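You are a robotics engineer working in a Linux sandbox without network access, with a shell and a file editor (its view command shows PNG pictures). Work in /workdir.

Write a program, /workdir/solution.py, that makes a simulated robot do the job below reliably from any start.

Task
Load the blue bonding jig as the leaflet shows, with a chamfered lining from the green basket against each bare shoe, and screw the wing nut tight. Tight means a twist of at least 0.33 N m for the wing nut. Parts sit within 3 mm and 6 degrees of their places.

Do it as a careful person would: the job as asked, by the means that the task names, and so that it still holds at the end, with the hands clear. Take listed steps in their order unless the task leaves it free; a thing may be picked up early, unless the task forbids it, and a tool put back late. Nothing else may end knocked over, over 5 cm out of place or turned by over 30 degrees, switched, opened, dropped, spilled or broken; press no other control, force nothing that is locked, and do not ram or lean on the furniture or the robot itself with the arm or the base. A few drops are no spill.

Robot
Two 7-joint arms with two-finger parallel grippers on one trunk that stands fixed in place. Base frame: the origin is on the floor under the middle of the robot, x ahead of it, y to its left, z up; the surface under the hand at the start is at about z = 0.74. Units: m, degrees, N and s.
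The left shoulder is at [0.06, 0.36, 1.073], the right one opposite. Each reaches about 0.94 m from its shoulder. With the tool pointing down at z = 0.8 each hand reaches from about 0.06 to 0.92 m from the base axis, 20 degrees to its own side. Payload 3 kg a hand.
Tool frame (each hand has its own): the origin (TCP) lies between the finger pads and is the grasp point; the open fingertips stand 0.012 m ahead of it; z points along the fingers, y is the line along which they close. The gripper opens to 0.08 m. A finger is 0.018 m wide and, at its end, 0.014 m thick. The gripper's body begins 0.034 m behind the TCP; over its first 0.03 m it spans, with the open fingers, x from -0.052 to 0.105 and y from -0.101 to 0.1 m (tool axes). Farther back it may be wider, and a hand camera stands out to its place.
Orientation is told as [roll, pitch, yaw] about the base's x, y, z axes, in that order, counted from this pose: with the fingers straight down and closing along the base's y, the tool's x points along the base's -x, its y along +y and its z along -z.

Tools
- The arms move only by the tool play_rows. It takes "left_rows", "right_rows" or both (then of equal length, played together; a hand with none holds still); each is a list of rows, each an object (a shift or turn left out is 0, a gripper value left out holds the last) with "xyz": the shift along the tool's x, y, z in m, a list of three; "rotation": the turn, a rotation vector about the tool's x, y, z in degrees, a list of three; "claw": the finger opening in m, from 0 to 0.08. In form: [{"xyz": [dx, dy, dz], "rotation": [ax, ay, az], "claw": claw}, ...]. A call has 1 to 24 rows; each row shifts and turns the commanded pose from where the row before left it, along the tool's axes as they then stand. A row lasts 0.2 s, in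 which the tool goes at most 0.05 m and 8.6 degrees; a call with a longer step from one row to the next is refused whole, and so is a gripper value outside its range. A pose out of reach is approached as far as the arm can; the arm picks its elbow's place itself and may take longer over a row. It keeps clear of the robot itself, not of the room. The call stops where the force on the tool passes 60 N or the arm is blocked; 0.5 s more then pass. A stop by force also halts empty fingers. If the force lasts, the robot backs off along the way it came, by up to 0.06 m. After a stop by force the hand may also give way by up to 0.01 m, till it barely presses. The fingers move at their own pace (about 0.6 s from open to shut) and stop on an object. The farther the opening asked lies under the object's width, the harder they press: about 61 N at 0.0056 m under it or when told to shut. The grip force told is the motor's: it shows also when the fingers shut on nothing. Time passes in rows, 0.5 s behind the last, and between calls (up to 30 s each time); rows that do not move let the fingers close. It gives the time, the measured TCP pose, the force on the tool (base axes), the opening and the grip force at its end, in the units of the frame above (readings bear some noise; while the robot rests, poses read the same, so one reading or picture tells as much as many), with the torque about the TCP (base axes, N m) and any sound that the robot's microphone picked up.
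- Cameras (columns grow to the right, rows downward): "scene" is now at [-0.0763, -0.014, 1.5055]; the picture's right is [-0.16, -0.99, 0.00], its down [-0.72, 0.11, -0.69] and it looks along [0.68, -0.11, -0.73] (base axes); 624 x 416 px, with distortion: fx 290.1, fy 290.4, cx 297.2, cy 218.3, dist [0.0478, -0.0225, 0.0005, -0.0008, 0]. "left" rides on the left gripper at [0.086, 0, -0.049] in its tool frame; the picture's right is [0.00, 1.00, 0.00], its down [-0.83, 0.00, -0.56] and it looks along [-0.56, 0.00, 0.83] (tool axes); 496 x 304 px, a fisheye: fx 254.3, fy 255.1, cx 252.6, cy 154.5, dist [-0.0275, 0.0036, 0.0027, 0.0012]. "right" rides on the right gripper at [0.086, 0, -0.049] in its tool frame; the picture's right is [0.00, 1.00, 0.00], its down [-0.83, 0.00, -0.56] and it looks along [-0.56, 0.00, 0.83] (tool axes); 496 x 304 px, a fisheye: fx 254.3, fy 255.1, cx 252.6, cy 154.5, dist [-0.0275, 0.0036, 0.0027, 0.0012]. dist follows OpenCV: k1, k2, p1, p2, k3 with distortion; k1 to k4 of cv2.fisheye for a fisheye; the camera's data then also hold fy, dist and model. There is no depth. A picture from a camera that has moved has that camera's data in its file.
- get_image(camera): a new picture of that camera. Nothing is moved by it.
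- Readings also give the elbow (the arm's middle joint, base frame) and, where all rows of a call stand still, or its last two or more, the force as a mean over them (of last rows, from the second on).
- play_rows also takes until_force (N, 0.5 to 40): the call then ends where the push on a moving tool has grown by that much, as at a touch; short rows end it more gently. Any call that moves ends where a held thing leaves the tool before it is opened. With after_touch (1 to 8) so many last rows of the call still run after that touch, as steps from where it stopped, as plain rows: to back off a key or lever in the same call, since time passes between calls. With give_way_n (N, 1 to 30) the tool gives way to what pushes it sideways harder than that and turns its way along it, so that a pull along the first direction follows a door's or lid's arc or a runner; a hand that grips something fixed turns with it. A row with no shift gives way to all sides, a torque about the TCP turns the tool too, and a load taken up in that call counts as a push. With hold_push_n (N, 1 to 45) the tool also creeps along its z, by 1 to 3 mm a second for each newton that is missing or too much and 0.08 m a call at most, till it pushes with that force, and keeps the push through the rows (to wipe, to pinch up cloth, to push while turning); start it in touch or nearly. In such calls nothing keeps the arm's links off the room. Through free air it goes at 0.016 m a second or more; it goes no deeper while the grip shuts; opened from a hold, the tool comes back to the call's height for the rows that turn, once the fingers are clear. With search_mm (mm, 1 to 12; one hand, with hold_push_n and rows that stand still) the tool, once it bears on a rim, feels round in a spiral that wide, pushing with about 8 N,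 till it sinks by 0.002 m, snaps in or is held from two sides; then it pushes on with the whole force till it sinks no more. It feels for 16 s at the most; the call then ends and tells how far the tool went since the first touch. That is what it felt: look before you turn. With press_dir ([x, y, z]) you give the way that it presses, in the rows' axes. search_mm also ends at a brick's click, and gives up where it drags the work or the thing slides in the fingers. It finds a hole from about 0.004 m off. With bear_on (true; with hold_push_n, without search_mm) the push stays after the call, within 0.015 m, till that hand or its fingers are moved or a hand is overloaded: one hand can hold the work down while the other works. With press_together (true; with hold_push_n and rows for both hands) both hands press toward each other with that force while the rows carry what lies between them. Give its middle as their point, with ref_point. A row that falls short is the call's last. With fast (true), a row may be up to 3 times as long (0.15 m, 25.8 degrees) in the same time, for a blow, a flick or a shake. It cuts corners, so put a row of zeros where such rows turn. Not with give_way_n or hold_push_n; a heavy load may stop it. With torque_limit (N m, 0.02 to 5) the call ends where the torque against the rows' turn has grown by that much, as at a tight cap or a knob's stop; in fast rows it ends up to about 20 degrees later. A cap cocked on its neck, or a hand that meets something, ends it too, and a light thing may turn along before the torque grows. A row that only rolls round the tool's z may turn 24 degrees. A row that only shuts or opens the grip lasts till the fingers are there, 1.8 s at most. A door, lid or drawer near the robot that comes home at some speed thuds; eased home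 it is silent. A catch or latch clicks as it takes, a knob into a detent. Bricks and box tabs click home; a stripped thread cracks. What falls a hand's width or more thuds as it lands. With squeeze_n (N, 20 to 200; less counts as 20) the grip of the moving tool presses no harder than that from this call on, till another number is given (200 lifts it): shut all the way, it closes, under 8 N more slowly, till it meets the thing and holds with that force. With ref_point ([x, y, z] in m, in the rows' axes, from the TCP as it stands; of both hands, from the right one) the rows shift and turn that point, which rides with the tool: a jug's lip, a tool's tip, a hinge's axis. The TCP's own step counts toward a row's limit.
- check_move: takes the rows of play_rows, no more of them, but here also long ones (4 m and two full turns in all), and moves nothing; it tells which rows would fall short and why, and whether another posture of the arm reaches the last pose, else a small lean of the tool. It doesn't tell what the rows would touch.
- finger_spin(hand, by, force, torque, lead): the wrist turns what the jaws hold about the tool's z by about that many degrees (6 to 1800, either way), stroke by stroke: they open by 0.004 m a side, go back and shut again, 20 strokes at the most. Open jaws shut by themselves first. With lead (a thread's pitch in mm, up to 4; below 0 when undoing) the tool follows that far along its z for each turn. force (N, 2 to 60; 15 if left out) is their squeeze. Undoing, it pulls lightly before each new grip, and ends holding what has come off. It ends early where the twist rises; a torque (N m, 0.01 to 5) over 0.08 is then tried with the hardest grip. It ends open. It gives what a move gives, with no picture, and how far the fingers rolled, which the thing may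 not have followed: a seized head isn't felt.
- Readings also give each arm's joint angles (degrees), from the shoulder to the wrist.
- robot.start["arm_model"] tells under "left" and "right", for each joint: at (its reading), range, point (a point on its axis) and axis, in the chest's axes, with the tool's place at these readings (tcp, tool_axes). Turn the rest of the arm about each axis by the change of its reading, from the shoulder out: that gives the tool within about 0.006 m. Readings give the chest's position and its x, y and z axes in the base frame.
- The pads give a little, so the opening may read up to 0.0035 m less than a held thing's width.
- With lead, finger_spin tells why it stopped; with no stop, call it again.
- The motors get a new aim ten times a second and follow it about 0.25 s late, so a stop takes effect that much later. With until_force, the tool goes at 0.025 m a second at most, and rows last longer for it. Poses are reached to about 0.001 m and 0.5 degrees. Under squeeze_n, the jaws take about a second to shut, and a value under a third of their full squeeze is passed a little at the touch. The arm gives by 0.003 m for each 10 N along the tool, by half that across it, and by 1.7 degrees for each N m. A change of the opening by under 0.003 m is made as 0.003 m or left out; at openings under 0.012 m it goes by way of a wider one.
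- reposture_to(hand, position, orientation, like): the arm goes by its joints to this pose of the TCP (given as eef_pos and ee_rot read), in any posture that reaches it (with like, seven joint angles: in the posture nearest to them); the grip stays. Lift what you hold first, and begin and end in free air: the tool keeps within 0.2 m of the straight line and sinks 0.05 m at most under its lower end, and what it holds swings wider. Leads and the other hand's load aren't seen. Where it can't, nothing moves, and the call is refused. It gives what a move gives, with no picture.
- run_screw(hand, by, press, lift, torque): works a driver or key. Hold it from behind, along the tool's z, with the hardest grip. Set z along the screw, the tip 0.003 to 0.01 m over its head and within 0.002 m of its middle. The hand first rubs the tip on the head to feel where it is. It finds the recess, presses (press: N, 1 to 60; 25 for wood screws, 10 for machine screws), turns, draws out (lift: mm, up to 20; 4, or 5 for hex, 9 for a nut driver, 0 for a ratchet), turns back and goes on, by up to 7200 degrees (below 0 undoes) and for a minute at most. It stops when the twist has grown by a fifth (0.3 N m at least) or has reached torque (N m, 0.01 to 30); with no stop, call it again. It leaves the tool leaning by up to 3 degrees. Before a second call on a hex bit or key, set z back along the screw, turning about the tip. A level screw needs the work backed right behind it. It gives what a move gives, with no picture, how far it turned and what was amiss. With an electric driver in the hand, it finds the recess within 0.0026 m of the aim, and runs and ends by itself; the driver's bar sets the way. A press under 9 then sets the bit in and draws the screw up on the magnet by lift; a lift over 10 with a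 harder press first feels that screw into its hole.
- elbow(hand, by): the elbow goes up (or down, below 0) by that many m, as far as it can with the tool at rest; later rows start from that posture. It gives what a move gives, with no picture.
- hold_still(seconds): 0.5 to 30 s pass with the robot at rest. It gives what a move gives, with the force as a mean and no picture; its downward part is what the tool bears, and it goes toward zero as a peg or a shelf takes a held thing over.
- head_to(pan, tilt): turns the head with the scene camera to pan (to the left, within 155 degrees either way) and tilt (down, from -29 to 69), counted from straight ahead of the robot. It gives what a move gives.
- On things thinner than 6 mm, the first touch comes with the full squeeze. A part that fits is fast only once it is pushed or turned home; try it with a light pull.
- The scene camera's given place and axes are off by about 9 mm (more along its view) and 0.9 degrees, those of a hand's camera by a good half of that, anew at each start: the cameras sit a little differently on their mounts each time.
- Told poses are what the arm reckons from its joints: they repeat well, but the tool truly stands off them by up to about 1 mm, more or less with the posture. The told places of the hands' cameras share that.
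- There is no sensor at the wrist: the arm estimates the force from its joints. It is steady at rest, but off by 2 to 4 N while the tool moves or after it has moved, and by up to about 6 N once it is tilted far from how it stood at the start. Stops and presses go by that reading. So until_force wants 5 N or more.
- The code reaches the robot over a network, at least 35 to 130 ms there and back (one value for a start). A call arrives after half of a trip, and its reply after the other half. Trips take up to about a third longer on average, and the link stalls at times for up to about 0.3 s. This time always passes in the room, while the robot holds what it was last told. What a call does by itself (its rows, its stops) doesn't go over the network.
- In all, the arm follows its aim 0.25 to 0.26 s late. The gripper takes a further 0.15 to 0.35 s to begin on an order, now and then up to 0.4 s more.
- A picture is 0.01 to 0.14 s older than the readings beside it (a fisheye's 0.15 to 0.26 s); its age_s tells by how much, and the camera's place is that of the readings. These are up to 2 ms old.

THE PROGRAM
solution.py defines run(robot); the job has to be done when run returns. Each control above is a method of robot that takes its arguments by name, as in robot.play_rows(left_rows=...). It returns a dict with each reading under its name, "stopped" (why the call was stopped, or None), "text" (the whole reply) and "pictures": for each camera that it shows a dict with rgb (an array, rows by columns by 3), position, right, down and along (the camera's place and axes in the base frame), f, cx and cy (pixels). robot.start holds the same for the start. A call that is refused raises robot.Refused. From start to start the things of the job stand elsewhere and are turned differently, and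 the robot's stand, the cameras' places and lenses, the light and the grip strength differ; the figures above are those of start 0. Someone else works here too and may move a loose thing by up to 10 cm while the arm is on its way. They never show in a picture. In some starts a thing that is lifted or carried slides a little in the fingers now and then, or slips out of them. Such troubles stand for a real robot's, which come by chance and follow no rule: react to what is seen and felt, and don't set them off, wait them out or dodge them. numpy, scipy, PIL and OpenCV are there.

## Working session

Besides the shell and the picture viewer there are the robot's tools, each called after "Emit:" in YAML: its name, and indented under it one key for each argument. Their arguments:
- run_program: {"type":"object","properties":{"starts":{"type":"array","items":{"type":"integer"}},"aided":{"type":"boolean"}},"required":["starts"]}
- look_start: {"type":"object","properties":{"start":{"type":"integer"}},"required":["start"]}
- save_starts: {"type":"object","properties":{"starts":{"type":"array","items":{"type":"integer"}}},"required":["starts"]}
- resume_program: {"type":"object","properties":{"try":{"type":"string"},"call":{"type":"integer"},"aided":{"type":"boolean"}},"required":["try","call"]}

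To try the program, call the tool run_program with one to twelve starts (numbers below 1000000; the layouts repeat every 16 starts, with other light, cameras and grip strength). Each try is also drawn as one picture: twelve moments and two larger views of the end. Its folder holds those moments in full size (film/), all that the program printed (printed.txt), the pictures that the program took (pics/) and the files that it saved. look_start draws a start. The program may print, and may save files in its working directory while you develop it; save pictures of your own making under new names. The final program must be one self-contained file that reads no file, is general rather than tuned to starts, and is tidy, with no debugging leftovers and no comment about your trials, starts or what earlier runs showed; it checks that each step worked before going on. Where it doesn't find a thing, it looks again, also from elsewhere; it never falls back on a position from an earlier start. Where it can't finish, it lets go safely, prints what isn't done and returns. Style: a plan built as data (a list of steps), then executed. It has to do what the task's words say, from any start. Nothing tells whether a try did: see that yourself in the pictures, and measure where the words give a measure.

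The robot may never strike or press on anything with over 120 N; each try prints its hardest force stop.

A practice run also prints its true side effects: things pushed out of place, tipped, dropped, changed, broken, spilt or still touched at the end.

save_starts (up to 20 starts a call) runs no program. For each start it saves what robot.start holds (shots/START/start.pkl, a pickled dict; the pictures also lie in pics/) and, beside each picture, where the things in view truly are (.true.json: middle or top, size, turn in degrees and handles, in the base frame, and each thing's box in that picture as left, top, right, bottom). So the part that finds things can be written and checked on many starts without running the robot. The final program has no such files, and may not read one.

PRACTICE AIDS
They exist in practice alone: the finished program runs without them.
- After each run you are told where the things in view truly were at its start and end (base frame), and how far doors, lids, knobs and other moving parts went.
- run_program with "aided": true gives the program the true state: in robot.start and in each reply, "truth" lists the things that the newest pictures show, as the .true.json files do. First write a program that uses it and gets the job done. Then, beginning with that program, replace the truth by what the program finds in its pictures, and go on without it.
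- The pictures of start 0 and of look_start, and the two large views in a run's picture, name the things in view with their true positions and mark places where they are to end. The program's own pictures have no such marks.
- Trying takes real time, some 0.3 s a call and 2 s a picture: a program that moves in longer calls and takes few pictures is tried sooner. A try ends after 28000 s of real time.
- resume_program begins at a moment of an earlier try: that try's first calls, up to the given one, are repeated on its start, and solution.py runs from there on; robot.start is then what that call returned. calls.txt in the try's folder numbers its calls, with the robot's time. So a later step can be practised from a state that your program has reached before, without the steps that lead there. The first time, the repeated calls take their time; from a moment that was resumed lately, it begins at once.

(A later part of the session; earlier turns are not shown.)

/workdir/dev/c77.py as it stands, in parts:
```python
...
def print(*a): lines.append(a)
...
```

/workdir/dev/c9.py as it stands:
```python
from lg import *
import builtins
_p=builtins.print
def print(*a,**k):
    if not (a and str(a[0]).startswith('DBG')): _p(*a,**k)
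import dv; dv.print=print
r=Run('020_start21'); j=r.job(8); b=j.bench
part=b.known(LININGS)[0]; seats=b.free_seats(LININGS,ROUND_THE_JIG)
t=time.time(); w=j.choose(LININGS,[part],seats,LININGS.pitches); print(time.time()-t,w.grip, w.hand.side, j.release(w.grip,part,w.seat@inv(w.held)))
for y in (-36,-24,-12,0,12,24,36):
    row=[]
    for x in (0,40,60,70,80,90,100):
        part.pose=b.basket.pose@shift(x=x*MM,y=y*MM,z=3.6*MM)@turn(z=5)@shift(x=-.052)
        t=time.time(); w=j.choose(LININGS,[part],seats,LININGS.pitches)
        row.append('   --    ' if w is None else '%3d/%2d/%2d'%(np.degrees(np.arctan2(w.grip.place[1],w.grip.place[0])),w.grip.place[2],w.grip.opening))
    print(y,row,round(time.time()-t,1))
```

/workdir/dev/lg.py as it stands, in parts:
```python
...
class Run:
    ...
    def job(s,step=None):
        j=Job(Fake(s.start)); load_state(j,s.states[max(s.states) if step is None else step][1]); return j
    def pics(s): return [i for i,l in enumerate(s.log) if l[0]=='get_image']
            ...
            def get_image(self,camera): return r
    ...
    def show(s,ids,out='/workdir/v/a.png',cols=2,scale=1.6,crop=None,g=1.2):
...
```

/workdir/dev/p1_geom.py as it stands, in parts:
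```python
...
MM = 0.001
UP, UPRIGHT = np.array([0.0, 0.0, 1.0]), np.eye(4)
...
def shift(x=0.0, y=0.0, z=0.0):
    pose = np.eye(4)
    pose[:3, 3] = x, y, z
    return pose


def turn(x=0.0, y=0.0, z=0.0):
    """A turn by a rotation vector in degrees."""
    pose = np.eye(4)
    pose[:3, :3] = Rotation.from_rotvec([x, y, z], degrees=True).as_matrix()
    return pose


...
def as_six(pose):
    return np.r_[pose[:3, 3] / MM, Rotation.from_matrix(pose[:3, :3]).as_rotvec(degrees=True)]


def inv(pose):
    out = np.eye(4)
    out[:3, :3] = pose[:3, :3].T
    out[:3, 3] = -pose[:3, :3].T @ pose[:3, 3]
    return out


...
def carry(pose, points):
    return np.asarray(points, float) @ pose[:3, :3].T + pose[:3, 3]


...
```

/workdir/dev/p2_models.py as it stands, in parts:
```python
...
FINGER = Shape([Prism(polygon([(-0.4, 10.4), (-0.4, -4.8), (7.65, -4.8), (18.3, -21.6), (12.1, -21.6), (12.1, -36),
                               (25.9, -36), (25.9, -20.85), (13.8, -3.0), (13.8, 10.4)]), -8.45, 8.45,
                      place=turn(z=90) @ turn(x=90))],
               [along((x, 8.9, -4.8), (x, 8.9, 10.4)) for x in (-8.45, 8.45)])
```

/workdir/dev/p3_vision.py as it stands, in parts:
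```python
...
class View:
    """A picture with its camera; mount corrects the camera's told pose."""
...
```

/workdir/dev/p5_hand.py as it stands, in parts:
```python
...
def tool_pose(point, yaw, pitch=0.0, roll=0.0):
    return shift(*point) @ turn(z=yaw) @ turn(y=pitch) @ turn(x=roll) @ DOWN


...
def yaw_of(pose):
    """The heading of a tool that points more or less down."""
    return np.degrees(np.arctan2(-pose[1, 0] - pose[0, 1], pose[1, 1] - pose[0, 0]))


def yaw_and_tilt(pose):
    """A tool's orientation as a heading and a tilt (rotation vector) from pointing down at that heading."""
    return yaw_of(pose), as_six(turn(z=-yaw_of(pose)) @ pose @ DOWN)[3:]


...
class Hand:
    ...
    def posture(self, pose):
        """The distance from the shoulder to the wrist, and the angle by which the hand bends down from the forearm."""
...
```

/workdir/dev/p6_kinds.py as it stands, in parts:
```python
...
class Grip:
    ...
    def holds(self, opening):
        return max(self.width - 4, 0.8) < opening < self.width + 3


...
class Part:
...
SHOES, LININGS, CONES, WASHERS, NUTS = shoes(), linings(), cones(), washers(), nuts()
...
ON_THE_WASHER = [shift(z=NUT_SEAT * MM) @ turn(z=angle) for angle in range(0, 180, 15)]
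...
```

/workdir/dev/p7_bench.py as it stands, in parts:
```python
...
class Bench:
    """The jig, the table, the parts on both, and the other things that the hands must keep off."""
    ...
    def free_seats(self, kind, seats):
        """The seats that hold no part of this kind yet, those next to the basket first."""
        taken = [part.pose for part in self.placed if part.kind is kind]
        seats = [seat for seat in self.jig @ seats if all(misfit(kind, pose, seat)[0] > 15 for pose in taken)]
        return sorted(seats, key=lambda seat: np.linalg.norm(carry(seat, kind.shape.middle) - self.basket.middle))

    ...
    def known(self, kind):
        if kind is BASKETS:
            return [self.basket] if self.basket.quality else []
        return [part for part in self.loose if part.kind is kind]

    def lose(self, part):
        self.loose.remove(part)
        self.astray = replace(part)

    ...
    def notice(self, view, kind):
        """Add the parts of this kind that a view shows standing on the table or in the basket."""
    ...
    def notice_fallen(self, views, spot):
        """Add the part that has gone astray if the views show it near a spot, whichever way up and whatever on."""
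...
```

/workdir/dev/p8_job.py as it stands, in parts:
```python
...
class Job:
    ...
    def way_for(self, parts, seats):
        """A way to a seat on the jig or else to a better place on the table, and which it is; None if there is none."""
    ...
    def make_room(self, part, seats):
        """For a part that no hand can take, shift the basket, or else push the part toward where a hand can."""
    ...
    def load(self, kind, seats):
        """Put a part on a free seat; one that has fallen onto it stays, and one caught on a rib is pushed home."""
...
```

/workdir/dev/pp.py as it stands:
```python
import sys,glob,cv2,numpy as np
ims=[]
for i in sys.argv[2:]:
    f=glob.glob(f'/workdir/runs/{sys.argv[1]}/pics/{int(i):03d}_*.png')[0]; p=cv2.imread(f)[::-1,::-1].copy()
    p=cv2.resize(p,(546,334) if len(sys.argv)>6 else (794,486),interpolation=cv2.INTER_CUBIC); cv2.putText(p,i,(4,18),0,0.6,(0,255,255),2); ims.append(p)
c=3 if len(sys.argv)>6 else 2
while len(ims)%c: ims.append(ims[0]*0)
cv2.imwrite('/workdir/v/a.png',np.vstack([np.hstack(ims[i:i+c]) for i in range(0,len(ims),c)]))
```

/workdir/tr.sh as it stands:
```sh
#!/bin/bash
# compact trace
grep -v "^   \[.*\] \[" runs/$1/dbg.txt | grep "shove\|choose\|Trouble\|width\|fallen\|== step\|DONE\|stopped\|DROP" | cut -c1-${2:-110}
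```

Emit:
run_program:
  starts: [114,118]

```text
start 114: the program ran to its end; ended at 577 s after 321 calls; force stops 1, the hardest at 60 N; side effects: none; picture: runs/062_start114/film.png
truly, at the start (base frame, m): clamp ring middle [0.646, -0.174, 0.745], turned 104.0 degrees; spreader cone middle [0.644, 0.066, 0.751], turned -162.0 degrees; chamfered lining middle [0.406, 0.206, 0.751], turned 2.0 degrees; bare clutch shoe middle [0.527, -0.061, 0.748], turned 97.0 degrees; chamfered lining middle [0.46, 0.223, 0.751], turned 9.0 degrees; bare clutch shoe middle [0.393, -0.075, 0.748], turned -7.0 degrees; chamfered lining middle [0.515, 0.221, 0.751], turned 16.0 degrees; bare clutch shoe middle [0.524, -0.235, 0.748], turned -74.0 degrees; thick washer middle [0.363, 0.049, 0.752], turned 83.0 degrees; wing nut middle [0.697, -0.052, 0.749], turned -56.0 degrees; green basket middle [0.462, 0.219, 0.776], turned 8.0 degrees; washer rest middle [0.363, 0.049, 0.744], turned -97.0 degrees; red-taped bundle middle [0.545, -0.305, 0.748], turned -96.0 degrees; leaflet middle [0.84, 0.146, 0.871], turned -91.0 degrees; blue-taped bundle middle [0.67, -0.348, 0.748], turned -94.0 degrees; brown mailer left inner wall middle [0.514, -0.412, 0.739], turned to 0.0 degrees (shut 90.0, open 0.0)
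truly, at the end (base frame, m): clamp ring middle [0.521, 0.043, 0.759], turned 122.0 degrees; spreader cone middle [0.521, 0.044, 0.772], turned 158.0 degrees; chamfered lining middle [0.475, 0.04, 0.762], turned -176.0 degrees; bare clutch shoe middle [0.535, 0.073, 0.762], turned 66.0 degrees; chamfered lining middle [0.543, 0.086, 0.762], turned 64.0 degrees; bare clutch shoe middle [0.489, 0.04, 0.762], turned -173.0 degrees; chamfered lining middle [0.549, 0.005, 0.762], turned -55.0 degrees; bare clutch shoe middle [0.541, 0.017, 0.762], turned -54.0 degrees; thick washer middle [0.522, 0.043, 0.787], turned 72.0 degrees; wing nut middle [0.521, 0.043, 0.8], turned 177.0 degrees; brown mailer front wall middle [0.445, -0.607, 0.739], turned to 0.0 degrees (shut 90.0, open 0.0); brown mailer right front ear middle [0.458, -0.726, 0.739], turned to -0.0 degrees (shut 90.0, open 0.0); brown mailer left front ear middle [0.435, -0.488, 0.739], turned to -0.0 degrees (shut 90.0, open 0.0); brown mailer middle [0.532, -0.599, 0.739], turned -84.0 degrees; brown mailer right outer wall middle [0.544, -0.723, 0.739], turned to 0.0 degrees (shut 90.0, open 0.0); brown mailer right wall top middle [0.547, -0.754, 0.739], turned to 0.0 degrees (shut 90.0, open 0.0)
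truly, parts that move: brown mailer left inner wall turns from 90 (shut) to 0 (open) degrees: 0 at the start, 0 to 0 on the way, 0 at the end; brown mailer front wall turns from 90 (shut) to 0 (open) degrees: 0 at the start, 0 to 0 on the way, 0 at the end; brown mailer right front ear turns from 90 (shut) to 0 (open) degrees: -0 at the start, -0 to -0 on the way, -0 at the end; brown mailer left front ear turns from 90 (shut) to 0 (open) degrees: -0 at the start, -0 to -0 on the way, -0 at the end; brown mailer right outer wall turns from 90 (shut) to 0 (open) degrees: 0 at the start, 0 to 0 on the way, 0 at the end; brown mailer right wall top turns from 90 (shut) to 0 (open) degrees: 0 at the start, 0 to 0 on the way, 0 at the end; brown mailer left wall top turns from 90 (shut) to 0 (open) degrees: 0 at the start, 0 to 0 on the way, 0 at the end; brown mailer left outer wall turns from 90 (shut) to 0 (open) degrees: 0 at the start, 0 to 0 on the way, 0 at the end
ALL DONE

start 118: the program ran to its end; ended at 679 s after 327 calls; force stops 0; side effects: none; picture: runs/062_start118/film.png
truly, at the start (base frame, m): clamp ring middle [0.879, -0.067, 0.741], turned 138.0 degrees; spreader cone middle [0.696, 0.143, 0.747], turned 25.0 degrees; chamfered lining middle [0.478, 0.173, 0.747], turned 42.0 degrees; bare clutch shoe middle [0.672, -0.178, 0.744], turned -41.0 degrees; chamfered lining middle [0.508, 0.221, 0.747], turned 49.0 degrees; bare clutch shoe middle [0.768, -0.123, 0.744], turned 40.0 degrees; chamfered lining middle [0.552, 0.255, 0.747], turned 56.0 degrees; bare clutch shoe middle [0.805, -0.298, 0.744], turned 115.0 degrees; thick washer middle [0.516, -0.043, 0.748], turned 161.0 degrees; wing nut middle [0.854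, 0.048, 0.745], turned -112.0 degrees; green basket middle [0.512, 0.219, 0.772], turned 48.0 degrees; washer rest middle [0.516, -0.043, 0.74], turned -19.0 degrees; leaflet middle [0.89, 0.273, 0.866], turned -52.0 degrees
truly, at the end (base frame, m): clamp ring middle [0.659, 0.016, 0.755], turned 94.0 degrees; spreader cone middle [0.658, 0.017, 0.768], turned -45.0 degrees; chamfered lining middle [0.626, -0.018, 0.757], turned -134.0 degrees; bare clutch shoe middle [0.69, 0.009, 0.758], turned -13.0 degrees; chamfered lining middle [0.646, 0.061, 0.757], turned 106.0 degrees; bare clutch shoe middle [0.649, 0.048, 0.758], turned 107.0 degrees; chamfered lining middle [0.704, 0.005, 0.757], turned -13.0 degrees; bare clutch shoe middle [0.637, -0.007, 0.758], turned -132.0 degrees; thick washer middle [0.659, 0.017, 0.782], turned 103.0 degrees; wing nut middle [0.658, 0.016, 0.796], turned -8.0 degrees; door lever middle [0.579, 0.812, 1.014], turned to -0.0 degrees (shut 0.0, open 40.0); door middle [0.368, 1.009, 0.993], turned to 0.0 degrees (shut 0.0, open 100.0)
truly, parts that move: door lever turns from 0 (shut) to 40 (open) degrees: -0 at the start, -0 to -0 on the way, -0 at the end; door turns from 0 (shut) to 100 (open) degrees: 0 at the start, 0 to 0 on the way, 0 at the end; brown mailer left inner wall turns from 90 (shut) to 0 (open) degrees: 0 at the start, 0 to 0 on the way, 0 at the end; brown mailer left wall top turns from 90 (shut) to 0 (open) degrees: 0 at the start, 0 to 0 on the way, 0 at the end; brown mailer left outer wall turns from 90 (shut) to 0 (open) degrees: 0 at the start, 0 to 0 on the way, 0 at the end; brown mailer left front ear turns from 90 (shut) to 0 (open) degrees: -0 at the start, -0 to -0 on the way, -0 at the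 end; brown mailer left back ear turns from 90 (shut) to 0 (open) degrees: 0 at the start, 0 to 0 on the way, 0 at the end
ALL DONE
```

```bash
cd /workdir && ./tr.sh 062_start114 200; echo; ./tr.sh 062_start118 200
```

```text
== step 0 find the jig call 0 cpu 1
== step 1 find the parts call 3 cpu 1
== step 2 put the first shoe on its pins call 21 cpu 22
DBG choose right [30.3  0.  10.5] 80.0 lean 0 0 0 0
DBG width 76.6
== step 3 put the second shoe on its pins call 41 cpu 24
DBG choose right [30.3   0.   11.34] 80.0 lean 0 0 8 8
DBG width 76.6
== step 4 put the third shoe on its pins call 59 cpu 26
DBG choose right [30.3  0.  14.5] 80.0 lean 0 0 0 0
DBG width 76.6
== step 5 lay the clamp ring round the shoes call 78 cpu 29
DBG choose right [ 0.  57.6  4.5] 24 lean 0 0 0 0
DBG width 5.8999999999999995
== step 6 stand the first lining between a shoe and the ring call 98 cpu 36
DBG choose right [ 50.57 -10.75  11.63] 22 lean 0 0 6 6
DBG width 3.8
== step 7 stand the second lining between a shoe and the ring call 126 cpu 50
DBG choose right [51.7   0.   11.63] 22 lean 0 0 15 6
DBG width 3.8
   [141] stopped: stopped in row 8 (right hand): the force on the tool passed its limit at 60 N (the readings are from after the stop); the commanded pose is now the measured one
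== step 8 stand the third lining between a shoe and the ring call 147 cpu 61
DBG choose right [51.7   0.   11.63] 22 lean 0 0 15 6
DBG width 3.8
== step 9 put the spreader cone on the stud call 169 cpu 70
DBG choose right [ 0.   0.  18.5] 44 lean 0 0 0 0
DBG width 29.7
== step 10 put the washer on the cone call 190 cpu 73
DBG choose right [ 0.    0.   -3.16] 44 lean 0 0 8 8
DBG width 28.299999999999997
== step 11 start the wing nut on its thread call 210 cpu 76
DBG choose right [0.   0.   9.65] 58 lean 0 0 16 16
DBG choose right [ 0.    0.91 10.62] 60 lean 0 0 16 15
DBG width 48.599999999999994
DBG fallen 1.69 [ 523. -122.  749.] 1; 1.68 [ 523. -122.  749.] 1; 1.34 [ 523. -122.  749.] 2;
DBG choose right [0. 0. 3.] 36 lean 0 0 0 0
DBG width 19.900000000000002
   [253] stopped: stopped in row 7 (right hand): the force on the tool changed by as much as was asked; the commanded pose now lies on the row's line, as far along as the tool got
== step 12 screw the wing nut tight call 259 cpu 92
   [310] stopped: stopped in row 7 (right hand): the torque grew by the amount asked; the commanded pose is now the measured one
   [312] stopped: stopped in row 3 (right hand): the torque grew by the amount asked; the commanded pose is now the measured one
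ALL DONE

== step 0 find the jig call 0 cpu 1
== step 1 find the parts call 3 cpu 2
== step 2 put the first shoe on its pins call 21 cpu 20
DBG choose right [30.3  0.  10.5] 80.0 lean 0 0 0 0
DBG width 76.6
== step 3 put the second shoe on its pins call 41 cpu 25
DBG choose right [30.3  0.  10.5] 80.0 lean 0 0 0 0
DBG width 76.6
== step 4 put the third shoe on its pins call 58 cpu 27
DBG choose right [30.3  0.  10.5] 80.0 lean 0 0 0 0
DBG width 76.6
== step 5 lay the clamp ring round the shoes call 77 cpu 29
DBG choose right [ 0.   57.6   6.94] 24 lean 0 0 24 24
DBG width 6.1000000000000005
== step 6 stand the first lining between a shoe and the ring call 97 cpu 57
DBG choose right [51.7   0.   11.63] 22 lean 0 0 6 6
DBG width 4.1000000000000005
== step 7 stand the second lining between a shoe and the ring call 125 cpu 69
DBG choose right [51.7   0.   11.63] 22 lean 0 0 15 6
DBG width 3.8
== step 8 stand the third lining between a shoe and the ring call 144 cpu 77
DBG choose right [51.7   0.   11.63] 22 lean 0 0 15 6
DBG width 4.1000000000000005
== step 9 put the spreader cone on the stud call 163 cpu 85
DBG choose right [ 0.    0.   20.15] 44 lean 0 0 16 16
DBG width 29.0
== step 10 put the washer on the cone call 184 cpu 89
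DBG choose right [ 0.  0. -4.] 44 lean 0 0 0 0
DBG width 28.400000000000002
== step 11 start the wing nut on its thread call 204 cpu 92
DBG choose left [ 0.    2.13 11.22] 60 lean 0 0 38 37
DBG width 48.4
DBG fallen 1.75 [779. -88. 744.] 1; 1.65 [779. -88. 745.] 2; 1.34 [778. -88. 745.] 1;
DBG choose right [0. 0. 3.] 36 lean 0 0 0 0
DBG width 20.0
== step 12 screw the wing nut tight call 266 cpu 121
   [317] stopped: stopped in row 7 (right hand): the torque grew by the amount asked; the commanded pose is now the measured one
   [319] stopped: stopped in row 4 (right hand): the torque grew by the amount asked; the commanded pose is now the measured one
ALL DONE
```

```bash
cd /workdir && sed -n '/== step 7/,/== step 8/p' runs/062_start114/dbg.txt | cut -c1-200; cd dev; export OMP_NUM_THREADS=1 OPENBLAS_NUM_THREADS=1; cat dv.py | head -20; python - <<'E'
from lg import *
r=Run('062_start114')
for i in range(136,147):
    n,kw,rep=r.log[i]
    if n=='play_rows':
        rows=kw['right_rows']
        print(i,len(rows),{k:v for k,v in kw.items() if 'rows' not in k},np.sum([x['xyz'] for x in rows],0)*1000,[x.get('claw') for x in rows][:1],rep['right_eef_pos'],rep['right_ft_force'],rep['right_grip_width'],rep['stopped'])
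r.show([i for i in r.pics() if 130<i<148],cols=3,scale=1.1)
E
```

```text
== step 7 stand the second lining between a shoe and the ring call 126 cpu 50
DBG choose right [51.7   0.   11.63] 22 lean 0 0 15 6
   [129] picture
DBG again lining 1.93 [-0.33 -0.61  0.08 -0.    0.    0.32]
   [131] picture
DBG close 0.94 367 [ 0.02  0.25 -0.03  0.    0.   -0.11]
DBG grasp off [-0.39  0.4   0.64  0.1  -0.09  0.06] 0.0
DBG width 3.8
   [138] picture
DBG held 0.95 216 [ 0.47 -0.07  0.69 -0.24  2.19 -0.7 ]
DBG held 0.95 216 [ 0.82 -0.07  0.46 -0.09  2.48 -0.58]
DBG line up [-0.52  0.27  0.07 -0.02  0.07 -0.02] [ 0.51 -0.97  0.04 -0.03  1.99 -0.83]
   [141] stopped: stopped in row 8 (right hand): the force on the tool passed its limit at 60 N (the readings are from after the stop); the commanded pose is now the measured one
   [141] ['stops so far: 1, the hardest at 60 N']
DBG lowered 8.925 9.788372906186614 [2.  0.3 0.5]
   [142] ['stops so far: 1, the hardest at 60 N']
   [143] ['stops so far: 1, the hardest at 60 N']
   [144] ['stops so far: 1, the hardest at 60 N']
   [145] picture
DBG seated lining 0.94 [-1.21 -0.18  0.54  0.22  0.4  -0.33] 1.2678836635865545 0.5609189616398841
   [146] ['stops so far: 1, the hardest at 60 N']
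   [147] picture
DBG seated lining 0.94 [-1.18  0.21  1.6   0.16  0.49 -0.36] 1.6271134126409028 0.6222805423812846
== step 8 stand the third lining between a shoe and the ring call 147 cpu 61
import sys,json,glob,time,pickle,os
for f in sorted(glob.glob('/workdir/dev/p[0-9]*_*.py')): exec(compile(open(f).read(),f,'exec'))
from io_ import load,gain
from mont import mont
def draw(view,matches,scale=4,pad=12,g=1.4,dots=True):
    px=np.vstack([m.targets for m in matches if m.count]) 
    lo=np.maximum(px.min(0)-pad,0).astype(int); hi=np.minimum(px.max(0)+pad,view.rgb.shape[1::-1]).astype(int)
    im=gain(view.rgb[lo[1]:hi[1],lo[0]:hi[0],::-1],g); im=cv2.resize(im,None,fx=scale,fy=scale,interpolation=cv2.INTER_CUBIC)
    for m in matches:
        for t,n,o,w in zip(m.targets,m.normals,m.offsets,m.weights):
            p=(t-n*o-lo+0.5)*scale-0.5
            cv2.circle(im,tuple(np.round(p*8).astype(int)),5,(0,255,0) if abs(o)<0.6 and w>0.05 else (0,0,255),-1,cv2.LINE_AA,3)
    return im[::-1,::-1].copy()
def sheet(ims,out,width=1900):
    rows=[[]];w=0
    for im in ims:
        if w+im.shape[1]>width and rows[-1]: rows.append([]); w=0
        rows[-1].append(im); w+=im.shape[1]
    W=max(sum(i.shape[1] for i in r) for r in rows); H=sum(max(i.shape[0] for i in r) for r in rows)
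    c=np.zeros((H,W,3),np.uint8); y=0
136 24 {} [  1.04  90.34 -82.17] [None] [0.4609, 0.0665, 0.8538] [0.8, 2.3, -0.4] 0.0038 None
137 9 {} [23.29  2.57 53.16] [None] [0.4703, 0.0395, 0.8029] [0.8, 0.4, 1.3] 0.0038 None
139 2 {} [-0.97  0.98  4.41] [None] [0.4695, 0.0396, 0.7989] [2.1, 0.4, 1.5] 0.0038 None
140 2 {} [-0.3   0.15  0.37] [None] [0.4695, 0.04, 0.7983] [1.3, 0.5, 0.5] 0.0038 None
141 8 {'until_force': 12.0} [-0.93  0.07 13.43] [None] [0.4699, 0.0402, 0.7857] [2.0, 0.3, 0.5] 0.0038 stopped in row 8 (right hand): the force on the tool passed its limit at 60 N (the readings are from after the stop); the commanded pose is now the measured one
142 1 {} [0. 0. 0.] [0.014] [0.4696, 0.0401, 0.785] [1.6, 0.5, 0.6] 0.0136 None
143 5 {} [  0.97  -0.05 -14.97] [0.014] [0.4695, 0.0402, 0.7999] [2.1, 0.1, -1.5] 0.0136 None
144 3 {} [  2.58  -0.1  -39.92] [0.08] [0.4694, 0.0402, 0.8404] [1.7, 0.3, -1.4] 0.0801 None
146 12 {} [  4.65  -1.46 -12.45] [0.08] [0.4734, 0.0377, 0.8521] [0.8, 0.8, -0.5] 0.0801 None
```

View /workdir/v/a.png

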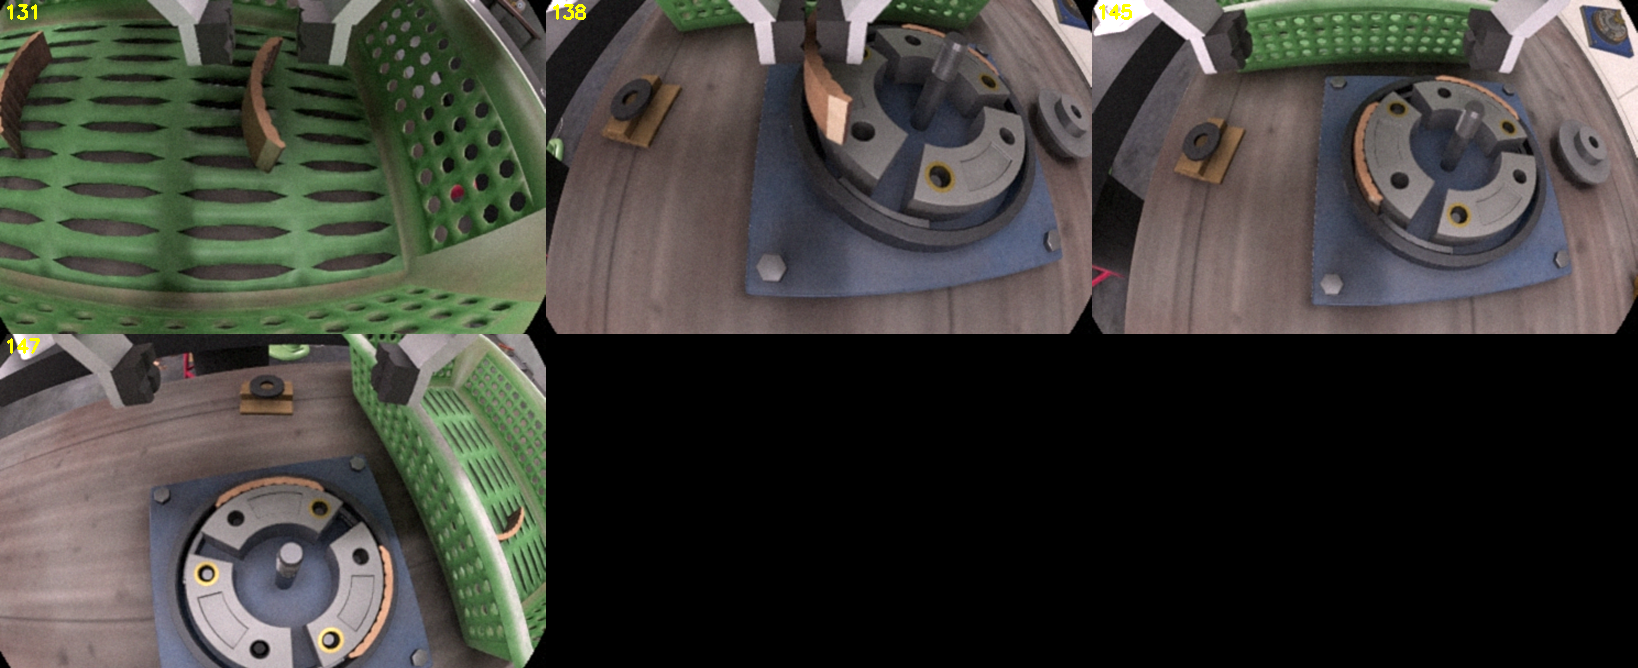

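```bash
cd /workdir/dev; export OMP_NUM_THREADS=1 OPENBLAS_NUM_THREADS=1; python - <<'E'
from lg import *
np.set_printoptions(precision=3,suppress=True,linewidth=170)
r=Run('062_start114')
for i in range(60,74):
    n,kw,rep=r.log[i]
    if n=='play_rows':
        rows=kw['right_rows']
        print(i,len(rows),rep['right_eef_pos'],rep['right_ee_rot'],rep['right_grip_width'])
        if i in (69,70):
            p=r.log[i-1][2]; T=tool_pose(p['right_eef_pos'],*p['right_ee_rot'][::-1])
            for k,x in enumerate(rows):
                T=T@shift(*x['xyz'])@turn(*x['rotation']); print('   ',k+1,T[:3,3],round(yaw_of(T)))
E
```

```text
60 16 [0.3917, -0.0746, 0.8188] [-0.2, 0.1, 173.8] 0.0801
62 4 [0.3911, -0.0741, 0.7746] [-0.1, -0.1, 173.2] 0.0801
64 2 [0.3903, -0.0753, 0.7722] [-0.1, -0.1, 173.2] 0.0801
65 2 [0.3912, -0.075, 0.7721] [0.4, 0.1, 173.2] 0.0801
66 2 [0.3913, -0.0747, 0.7719] [-0.1, 0.0, 173.2] 0.0801
67 5 [0.3912, -0.0749, 0.7637] [-0.1, 0.0, 173.2] 0.0801
68 1 [0.3911, -0.075, 0.7633] [-0.1, 0.0, 173.2] 0.0766
69 6 [0.3903, -0.0744, 0.7856] [-0.1, -0.1, 173.2] 0.0766
    1 [ 0.391 -0.075  0.768] 173
    2 [ 0.391 -0.075  0.772] 173
    3 [ 0.391 -0.075  0.776] 173
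    4 [ 0.391 -0.075  0.781] 173
    5 [ 0.391 -0.075  0.785] 173
    6 [ 0.391 -0.075  0.785] 173
70 24 [0.4917, 0.0398, 0.809] [0.0, -0.1, 5.6] 0.0766
    1 [ 0.39  -0.074  0.809] 173
    2 [ 0.39  -0.074  0.809] 173
    3 [ 0.395 -0.069  0.809] 165
    4 [ 0.4   -0.063  0.809] 157
    5 [ 0.405 -0.058  0.809] 149
    6 [ 0.41  -0.053  0.809] 141
    7 [ 0.414 -0.047  0.809] 133
    8 [ 0.419 -0.042  0.809] 125
    9 [ 0.424 -0.036  0.809] 117
    10 [ 0.429 -0.031  0.809] 109
    11 [ 0.434 -0.025  0.809] 101
    12 [ 0.438 -0.02   0.809] 93
    13 [ 0.443 -0.014  0.809] 85
    14 [ 0.448 -0.009  0.809] 77
    15 [ 0.453 -0.003  0.809] 69
    16 [0.458 0.002 0.809] 61
    17 [0.462 0.008 0.809] 53
    18 [0.467 0.013 0.809] 45
    19 [0.472 0.018 0.809] 37
    20 [0.477 0.024 0.809] 29
    21 [0.482 0.029 0.809] 21
    22 [0.486 0.035 0.809] 13
    23 [0.491 0.04  0.809] 5
    24 [0.491 0.04  0.809] 5
71 2 [0.4919, 0.04, 0.8038] [0.0, -0.1, 5.6] 0.0766
73 2 [0.491, 0.0402, 0.7959] [0.0, 0.4, 5.6] 0.0766
```

```bash
cd /workdir && python - <<'E'
import glob,json,re
import numpy as np
for r in ('061_start114',):
    for f in sorted(glob.glob(f'runs/{r}/pics/*.json')):
        n=int(f.split('/')[-1][:3])
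        if n<258: continue
        d=json.load(open(f))
        if d['position'][2]<0.90:
            R=np.array([d['right'],d['down'],d['along']]).T; CR=np.array([[0,1,0],[-0.8268,0,-0.5625],[-0.5625,0,0.8268]]).T
            T=R@CR.T; tcp=np.array(d['position'])-T@[0.086,0,-0.049]
            print(f.split('/')[-1][:-5],tcp.round(3),end=' | ')
E
```

```text
260_right [0.363 0.046 0.815] | 298_right [0.517 0.002 0.84 ] | 327_right [0.484 0.053 0.84 ] | 368_right [ 0.544 -0.003  0.843] | 437_left [0.501 0.06  0.849] | 442_left [0.501 0.04  0.854] | 492_left [0.521 0.045 0.853] | 494_left [0.522 0.046 0.803] | 734_left [ 0.47  -0.05   0.809] | 745_left [0.523 0.046 0.803] | 796_left [0.525 0.041 0.849] | 814_left [0.479 0.041 0.839] | 
```

```bash
cd /workdir && python dev/pp.py 061_start114 298 327 368 437 492 494 734 745 796
```

```text
(no output)
```

View /workdir/v/a.png

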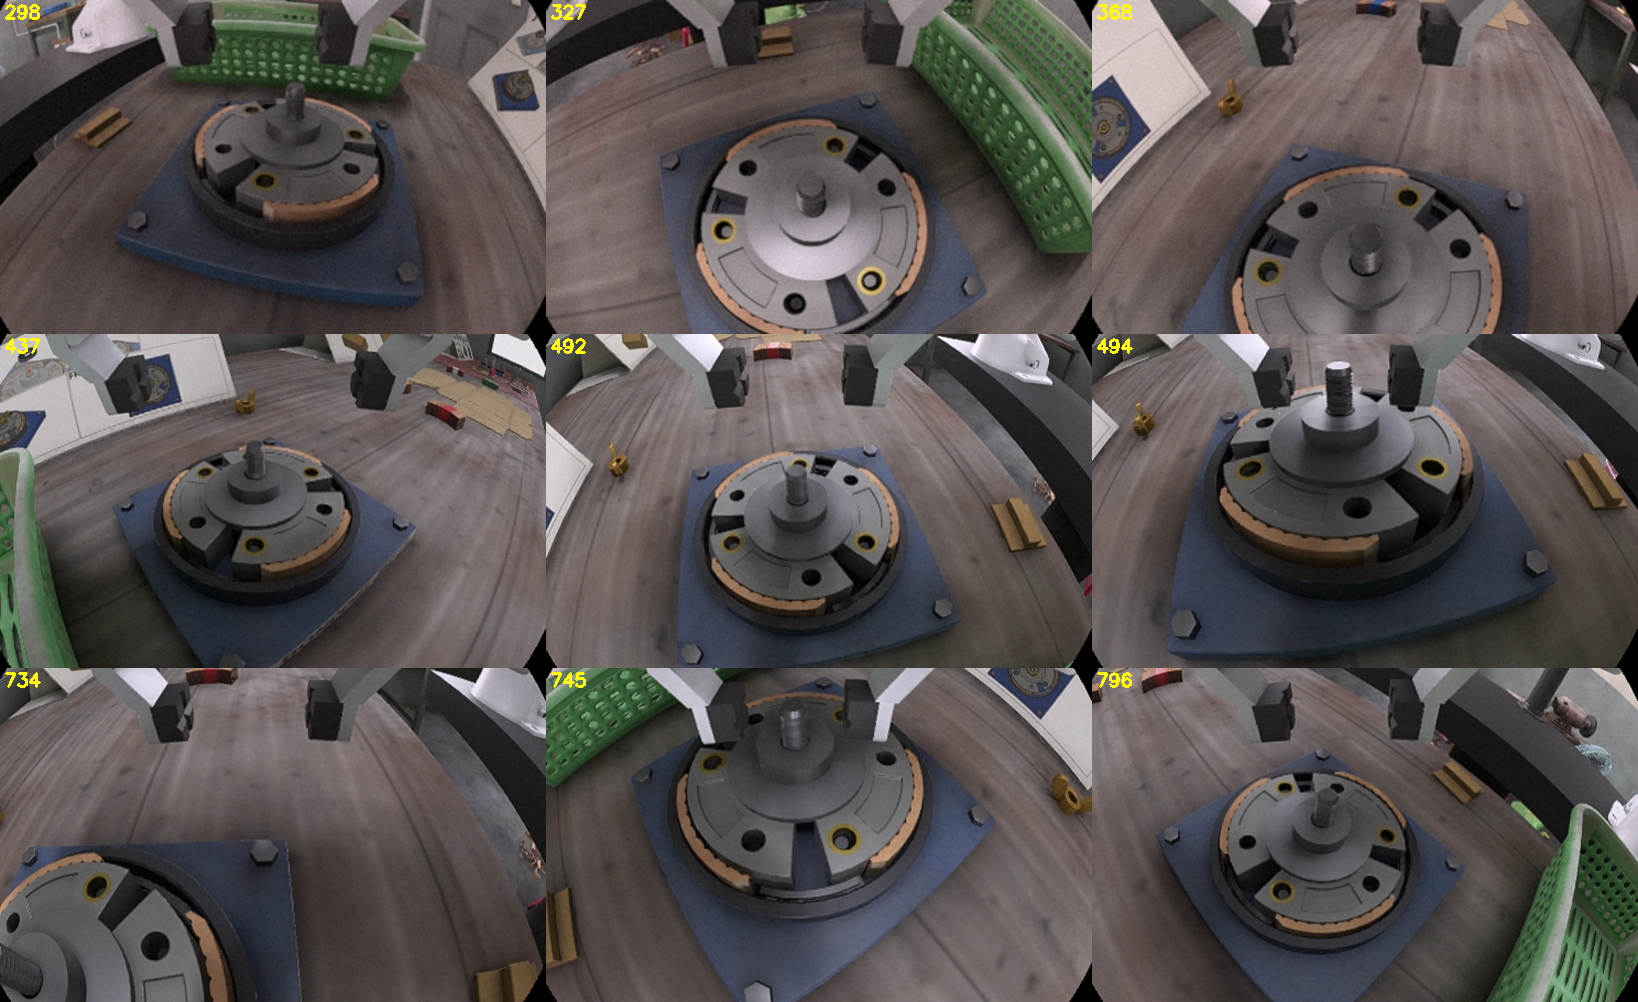

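```bash
cd /workdir/dev; export OMP_NUM_THREADS=1 OPENBLAS_NUM_THREADS=1; cat io_.py | head -20; cat cs.py; ls cases | head -5; ls cases | wc -l; ls -t c8*.py c7*.py | head -4; cat c83.py | head -40
```

```text
import json,cv2,glob,numpy as np
def load(path):
    path=path.replace('.png','')
    d=json.load(open(path+'.json')); d['rgb']=cv2.imread(path+'.png')[:,:,::-1].copy(); return d
def ortho(v,c,z,half,res,yaw=0):
    n=int(half/res); a=np.arange(-n,n+1)*res
    X,Y=np.meshgrid(a,-a); cs,sn=np.cos(np.radians(yaw)),np.sin(np.radians(yaw))
    P=np.stack([c[0]+cs*X-sn*Y,c[1]+sn*X+cs*Y,np.full_like(X,z)],-1)
    uv=v.project(P).astype(np.float32)
    return cv2.remap(np.ascontiguousarray(v.rgb[:,:,::-1]),uv[...,0],uv[...,1],cv2.INTER_CUBIC)
def gain(im,g=1.6): return np.clip(im*g,0,255).astype(np.uint8)
exec(open('/workdir/dev/c9.py').read().split("r=Run(")[0])
K={k.name:k for k in (SHOES,RINGS,LININGS,CONES,WASHERS,NUTS,BASKETS)}
def mkview(rec):
    p=dict(rec['pic']); p['rgb']=cv2.imdecode(p['rgb'],-1); v=View(p,rec['mount']); v.tool=rec['tool']; v.i=rec['i']
    v.fingers=[(FINGER,v.tool@turn(z=s)@shift(y=rec['opening']*MM/2)) for s in (0,180)]; return v
def mkbench(s):
    class J: bench=Bench(); hands=[]
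    load_state(J,s); return J.bench
def cases(what,pat='*'):
    for f in sorted(glob.glob(f'/workdir/dev/cases/{pat}.pkl')):
        for c in pickle.load(open(f,'rb'))[what]: yield f.split('/')[-1][:-4],c
def overlay(v,bodies,others=(),scale=4,pad=25):
    im=cv2.resize(gain(v.rgb.astype(np.uint8)[:,:,::-1],1.2),None,fx=scale,fy=scale,interpolation=cv2.INTER_CUBIC); P=[]
    for (shape,pose),c in zip(bodies,((0,255,0),(255,0,255),(255,255,0))):
        m=Match(v,v.pose,shape,pose,[*others,*v.fingers],2.0); px=v.project(carry(pose,m.points)); P.append(px)
        for q in px: cv2.circle(im,tuple(((q+0.5)*scale).astype(int)),1,c,-1)
    P=np.vstack(P); c=(P.min(0)+P.max(0))/2; h=max(np.ptp(P,axis=0))/2+pad
    im=cv2.getRectSubPix(im,(int(2*h*scale),)*2,tuple(c*scale))
    return cv2.resize(im,(520,520))[::-1,::-1]
029_start32.pkl
030_start39.pkl
030_start40.pkl
030_start41.pkl
030_start42.pkl
11
c83.py
c82.py
c81.py
c80.py
exec(open('c63.py').read().split("def sample")[0])
for l,n in sorted(LAY.items()):
    j=Run(n).job(7); b=j.bench; home=b.basket.pose; s=f'{l} '
    b.loose=[p for p in b.loose if p.kind is not LININGS]; b.homes[BASKET]=home[:3,3]
    o=b.solids(without=b.basket); s+='room %.0f '%(cKDTree(o).query(carry(home,BASKET_WALLS))[0].min()/MM)
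    j.make_stroke=lambda *a:None
    for d in ((30,5),(-30,5),(5,25),(3,3)):
        b.basket.pose=home@shift(d[0]*MM,d[1]*MM); p=Part(LININGS,b.basket.pose@LININGS.lying(UPRIGHT))
        w=list(b.basket_ways(p)); s+=f'{d}:{len(w)}{"+" if j.shove(b.basket,w) else "-"} '
    print(s,flush=True)
```

```bash
cd /workdir/dev; export OMP_NUM_THREADS=1 OPENBLAS_NUM_THREADS=1; cat > fv.py <<'E'
from lg import *
np.set_printoptions(precision=2,suppress=True,linewidth=170)
def fviews(run,job,lo,hi):
    out=[]
    for f in sorted(glob.glob(f'/workdir/runs/{run}/pics/*.png')):
        n,side=f.split('/')[-1][:-4].split('_'); n=int(n)
        if lo<=n<=hi and side!='scene':
            h=[h for h in job.hands if h.side==side][0]
            v=View(load(f),h.mount); v.tool=v.told@inv(h.camera); v.i=n; v.side=side
            v.fingers=[(FINGER,v.tool@turn(z=s)@shift(y=0.04)) for s in (0,180)]
            v.spot=carry(v.pose,(0,0,0.22)); out.append(v)
    return out
def triples(views,table):
    out=[]
    for v in views:
        if abs(v.spot[2]-table)>0.006: continue
        if out and np.linalg.norm(out[-1][0].spot-v.spot)<0.01 and len(out[-1])<3: out[-1].append(v)
        else: out.append([v])
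    return [t for t in out if len(t)>1]
E
cat > c84.py <<'E'
from fv import *
r=Run('062_start114'); j=r.job(10)
T=triples([v for v in fviews('061_start114',j,258,430) if v.side=='right'],j.bench.table)
k=int(sys.argv[1])
for t in T[k:14:2]:
    b=r.job(10).bench; b.lose(b.known(WASHERS)[0]); spot=np.r_[t[0].spot[:2],b.table]
    print([v.i for v in t],spot); b.notice_fallen(t,spot)
    for p in b.known(WASHERS):
        print('   FOUND',round(p.quality,2),as_six(inv(b.jig)@p.pose),[(q.kind.name,round(np.mean(q.kind.shape.holds(carry(inv(q.pose),p.cloud))),2)) for q in b.placed if np.any(q.kind.shape.holds(carry(inv(q.pose),p.cloud)))])
E
(python c84.py 0 > o1.txt & python c84.py 1 > o2.txt; wait); cat o1.txt o2.txt | grep -v "DBG fallen" | cut -c1-170
```

```text
[262, 264, 266] [0.36 0.05 0.74]
   FOUND 1.38 [-54.7    5.55   9.06  45.33  11.52 139.01] [('shoe', np.float64(0.21)), ('clamp ring', np.float64(0.14)), ('lining', np.float64(0.15))]
[291, 293, 295] [0.62 0.04 0.74]
[306, 309, 311] [0.52 0.16 0.74]
[320, 322, 324] [0.37 0.01 0.74]
   FOUND 1.2 [-44.62  14.82  14.48  16.53  27.91  -4.97] [('shoe', np.float64(0.48)), ('lining', np.float64(0.08))]
[335, 337, 340] [0.63 0.05 0.74]
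[349, 351, 353] [0.48 0.2  0.74]
[362, 364, 366] [ 0.63 -0.1   0.74]
[283, 286, 288] [0.47 0.04 0.74]
[300, 302, 304] [0.52 0.01 0.74]
[313, 315, 317] [0.67 0.01 0.74]
[329, 331, 333] [0.48 0.05 0.74]
[342, 344, 346] [ 0.48 -0.1   0.74]
[355, 357, 359] [0.33 0.05 0.74]
[371, 373, 375] [ 0.55 -0.01  0.74]
```

```bash
cd /workdir/dev; export OMP_NUM_THREADS=1 OPENBLAS_NUM_THREADS=1; cat > c85.py <<'E'
from fv import *
r=Run('062_start118'); j=r.job(12); b=j.bench; b.placed.pop()
print(b.jig[:3,3],[h.calibrated for h in j.hands])
for board in b.boards:
    s,*_,e=board[board[:,2]<b.table+MM]; run=(e-s)/np.linalg.norm(e-s); back=np.cross(UP,run); p=np.array([0.936,0.043,b.table])
    print('board',s,e,'along',(p-s)@run,np.linalg.norm(e-s),'back',(p-s)@back)
T=triples([v for v in fviews('061_start118',j,340,400)],b.table)
Bench.behind_boards=lambda s,p:False
for t in T[:3]:
    b.loose=[]; b.astray=Part(NUTS,shift(0.854,0.048,b.table)); spot=np.r_[t[0].spot[:2],b.table]
    print([v.i for v in t],spot); b.notice_fallen(t,spot)
    for v in t:
        b.loose=[]; b.notice(v,NUTS); print('  single',v.i,[(round(p.quality,2),(p.middle/MM).round()) for p in b.loose])
p=Part(NUTS,shift(0.936,0.043,b.table)@turn(z=-81),1.5); b.loose=[p]
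seats=b.free_seats(NUTS,ON_THE_WASHER)
t0=time.time(); print(j.way_for([p],seats) is not None,time.time()-t0)
j.make_stroke=lambda th,push,hand,poses,op:print('PUSH',push.by/MM,hand.side,yaw_and_tilt(poses[0]))
j.find_basket=lambda:None
j.make_room(p,seats); print(time.time()-t0)
E
python c85.py | cut -c1-200
```

```text
[0.66 0.02 0.75] [True, True]
board [0.65 0.42 0.74] [ 0.98 -0.01  0.74] along 0.4709011710502183 0.5399999999999999 back -0.005646072386960572
board [ 1.1  -0.04  0.74] [ 1.38 -0.3   0.74] along -0.1789111061872031 0.3839999999999999 back -0.05615306176501999
[341, 343, 345] [0.85 0.05 0.74]
DBG fallen 1.66 [936.  44. 745.] 0; 1.54 [933.  43. 746.] 1; 1.52 [935.  44. 745.] 1;
  single 341 []
  single 343 []
  single 345 []
[348, 350, 352] [0.7  0.05 0.74]
DBG fallen 0.00 [637.  61. 750.] 0!; 0.00 [655.  58. 775.] 3; 0.00 [647.  62. 782.] 3;
DBG fallen 0.00 [637.  61. 750.] 0!; 0.00 [655.  58. 775.] 3; 0.00 [647.  62. 782.] 3;
DBG fallen 0.00 [637.  61. 750.] 0!; 0.00 [655.  58. 775.] 3; 0.00 [647.  62. 782.] 3;
  single 348 []
  single 350 []
  single 352 []
[355, 357, 359] [ 0.85 -0.1   0.74]
DBG fallen 0.00 [941.  12. 747.] 2; 0.00 [941.  11. 747.] 0; 0.00 [942.  11. 747.] 1;
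DBG fallen 0.00 [941.  12. 747.] 2; 0.00 [941.  11. 747.] 0; 0.00 [942.  11. 747.] 1;
DBG fallen 0.00 [941.  12. 747.] 2; 0.00 [941.  11. 747.] 0; 0.00 [942.  11. 747.] 1;
  single 355 []
  single 357 []
  single 359 []
False 0.1694049835205078
58.69814944267273
```

```bash
cd /workdir/dev; export OMP_NUM_THREADS=1 OPENBLAS_NUM_THREADS=1; python - <<'E'
from fv import *
r=Run('062_start118'); j=r.job(12); b=j.bench
calls=[l.split() for l in open('/workdir/runs/061_start118/calls.txt')]
pics=sorted(f.split('/')[-1] for f in glob.glob('/workdir/runs/061_start118/pics/*.png'))[3:]
gi=[c for c in calls if c[-1]=='get_image']; print(len(gi),len(pics))
for c,p in zip(gi,pics):
    if 325<int(p[:3])<346: print(c,p)
print(json.load(open('/workdir/runs/061_start118/pics/331_left.json')))
print([' '.join(c) for c in calls[280:305]])
for v in fviews('061_start118',j,329,331):
    h=j.hands[1]; print(v.i,v.tool[:3,3]/MM,yaw_and_tilt(v.tool),h.posture(v.tool),b.table)
    print(as_six(inv(shift(0.854,0.048,b.table)@turn(z=-112))@v.tool@shift(z=0.012))[:3])
E
```

```text
131 131
['282', '624.3', 's', 'get_image'] 327_left.png
['284', '628.3', 's', 'get_image'] 329_left.png
['286', '630.1', 's', 'get_image'] 331_left.png
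['296', '644.7', 's', 'get_image'] 341_left.png
['298', '646.6', 's', 'get_image'] 343_left.png
['300', '648.4', 's', 'get_image'] 345_left.png
{'position': [0.7574, 0.0709, 0.7797], 'right': [0.2435, 0.9668, 0.0772], 'down': [0.4063, -0.1739, 0.8971], 'along': [0.8807, -0.187, -0.4351], 'f': 254.3, 'cx': 252.6, 'cy': 154.5, 'fy': 255.1, 'dist': [-0.0275, 0.0036, 0.0027, 0.0012], 'model': 'fisheye', 'age_s': 0.256}
['281 624.0 s play_rows', '282 624.3 s get_image', '283 628.2 s play_rows', '284 628.3 s get_image', '285 629.9 s play_rows', '286 630.1 s get_image', '287 631.2 s play_rows', '288 632.3 s play_rows', '289 633.4 s play_rows', '290 636.2 s play_rows', '291 637.7 s play_rows', '292 638.6 s play_rows', '293 639.8 s play_rows', '294 642.5 s play_rows', '295 644.6 s play_rows', '296 644.7 s get_image', '297 646.4 s play_rows', '298 646.6 s get_image', '299 648.2 s play_rows', '300 648.4 s get_image', '301 661.4 s play_rows', '302 661.7 s get_image', '303 664.1 s play_rows', '304 664.3 s get_image', '305 666.8 s play_rows']
329 [853.92  46.17 813.94] (np.float64(-23.126671151927624), array([  4.65, -29.83,  -0.  ])) (np.float64(0.6853993112212732), np.float64(21.446460732442596)) 0.7352695183894155
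[ 0.91  6.59 68.3 ]
331 [853.6   46.58 780.43] (np.float64(-15.309194086682394), array([  4.53, -29.82,  -0.  ])) (np.float64(0.693531064004285), np.float64(21.73198483296703)) 0.7352695183894155
[-0.13  5.98 34.78]
```

```bash
cd /workdir; cat > solution.py <<'E'
def run(robot):
    s = robot.start
    print({k: s[k] for k in s if k.startswith("left")}, s["stopped"])
    robot.get_image(camera="left")
    r = robot.play_rows(left_rows=[{"claw": 0.0406}])
    print(r["text"][:900])
    robot.get_image(camera="left")
E
```

```text
(no output)
```

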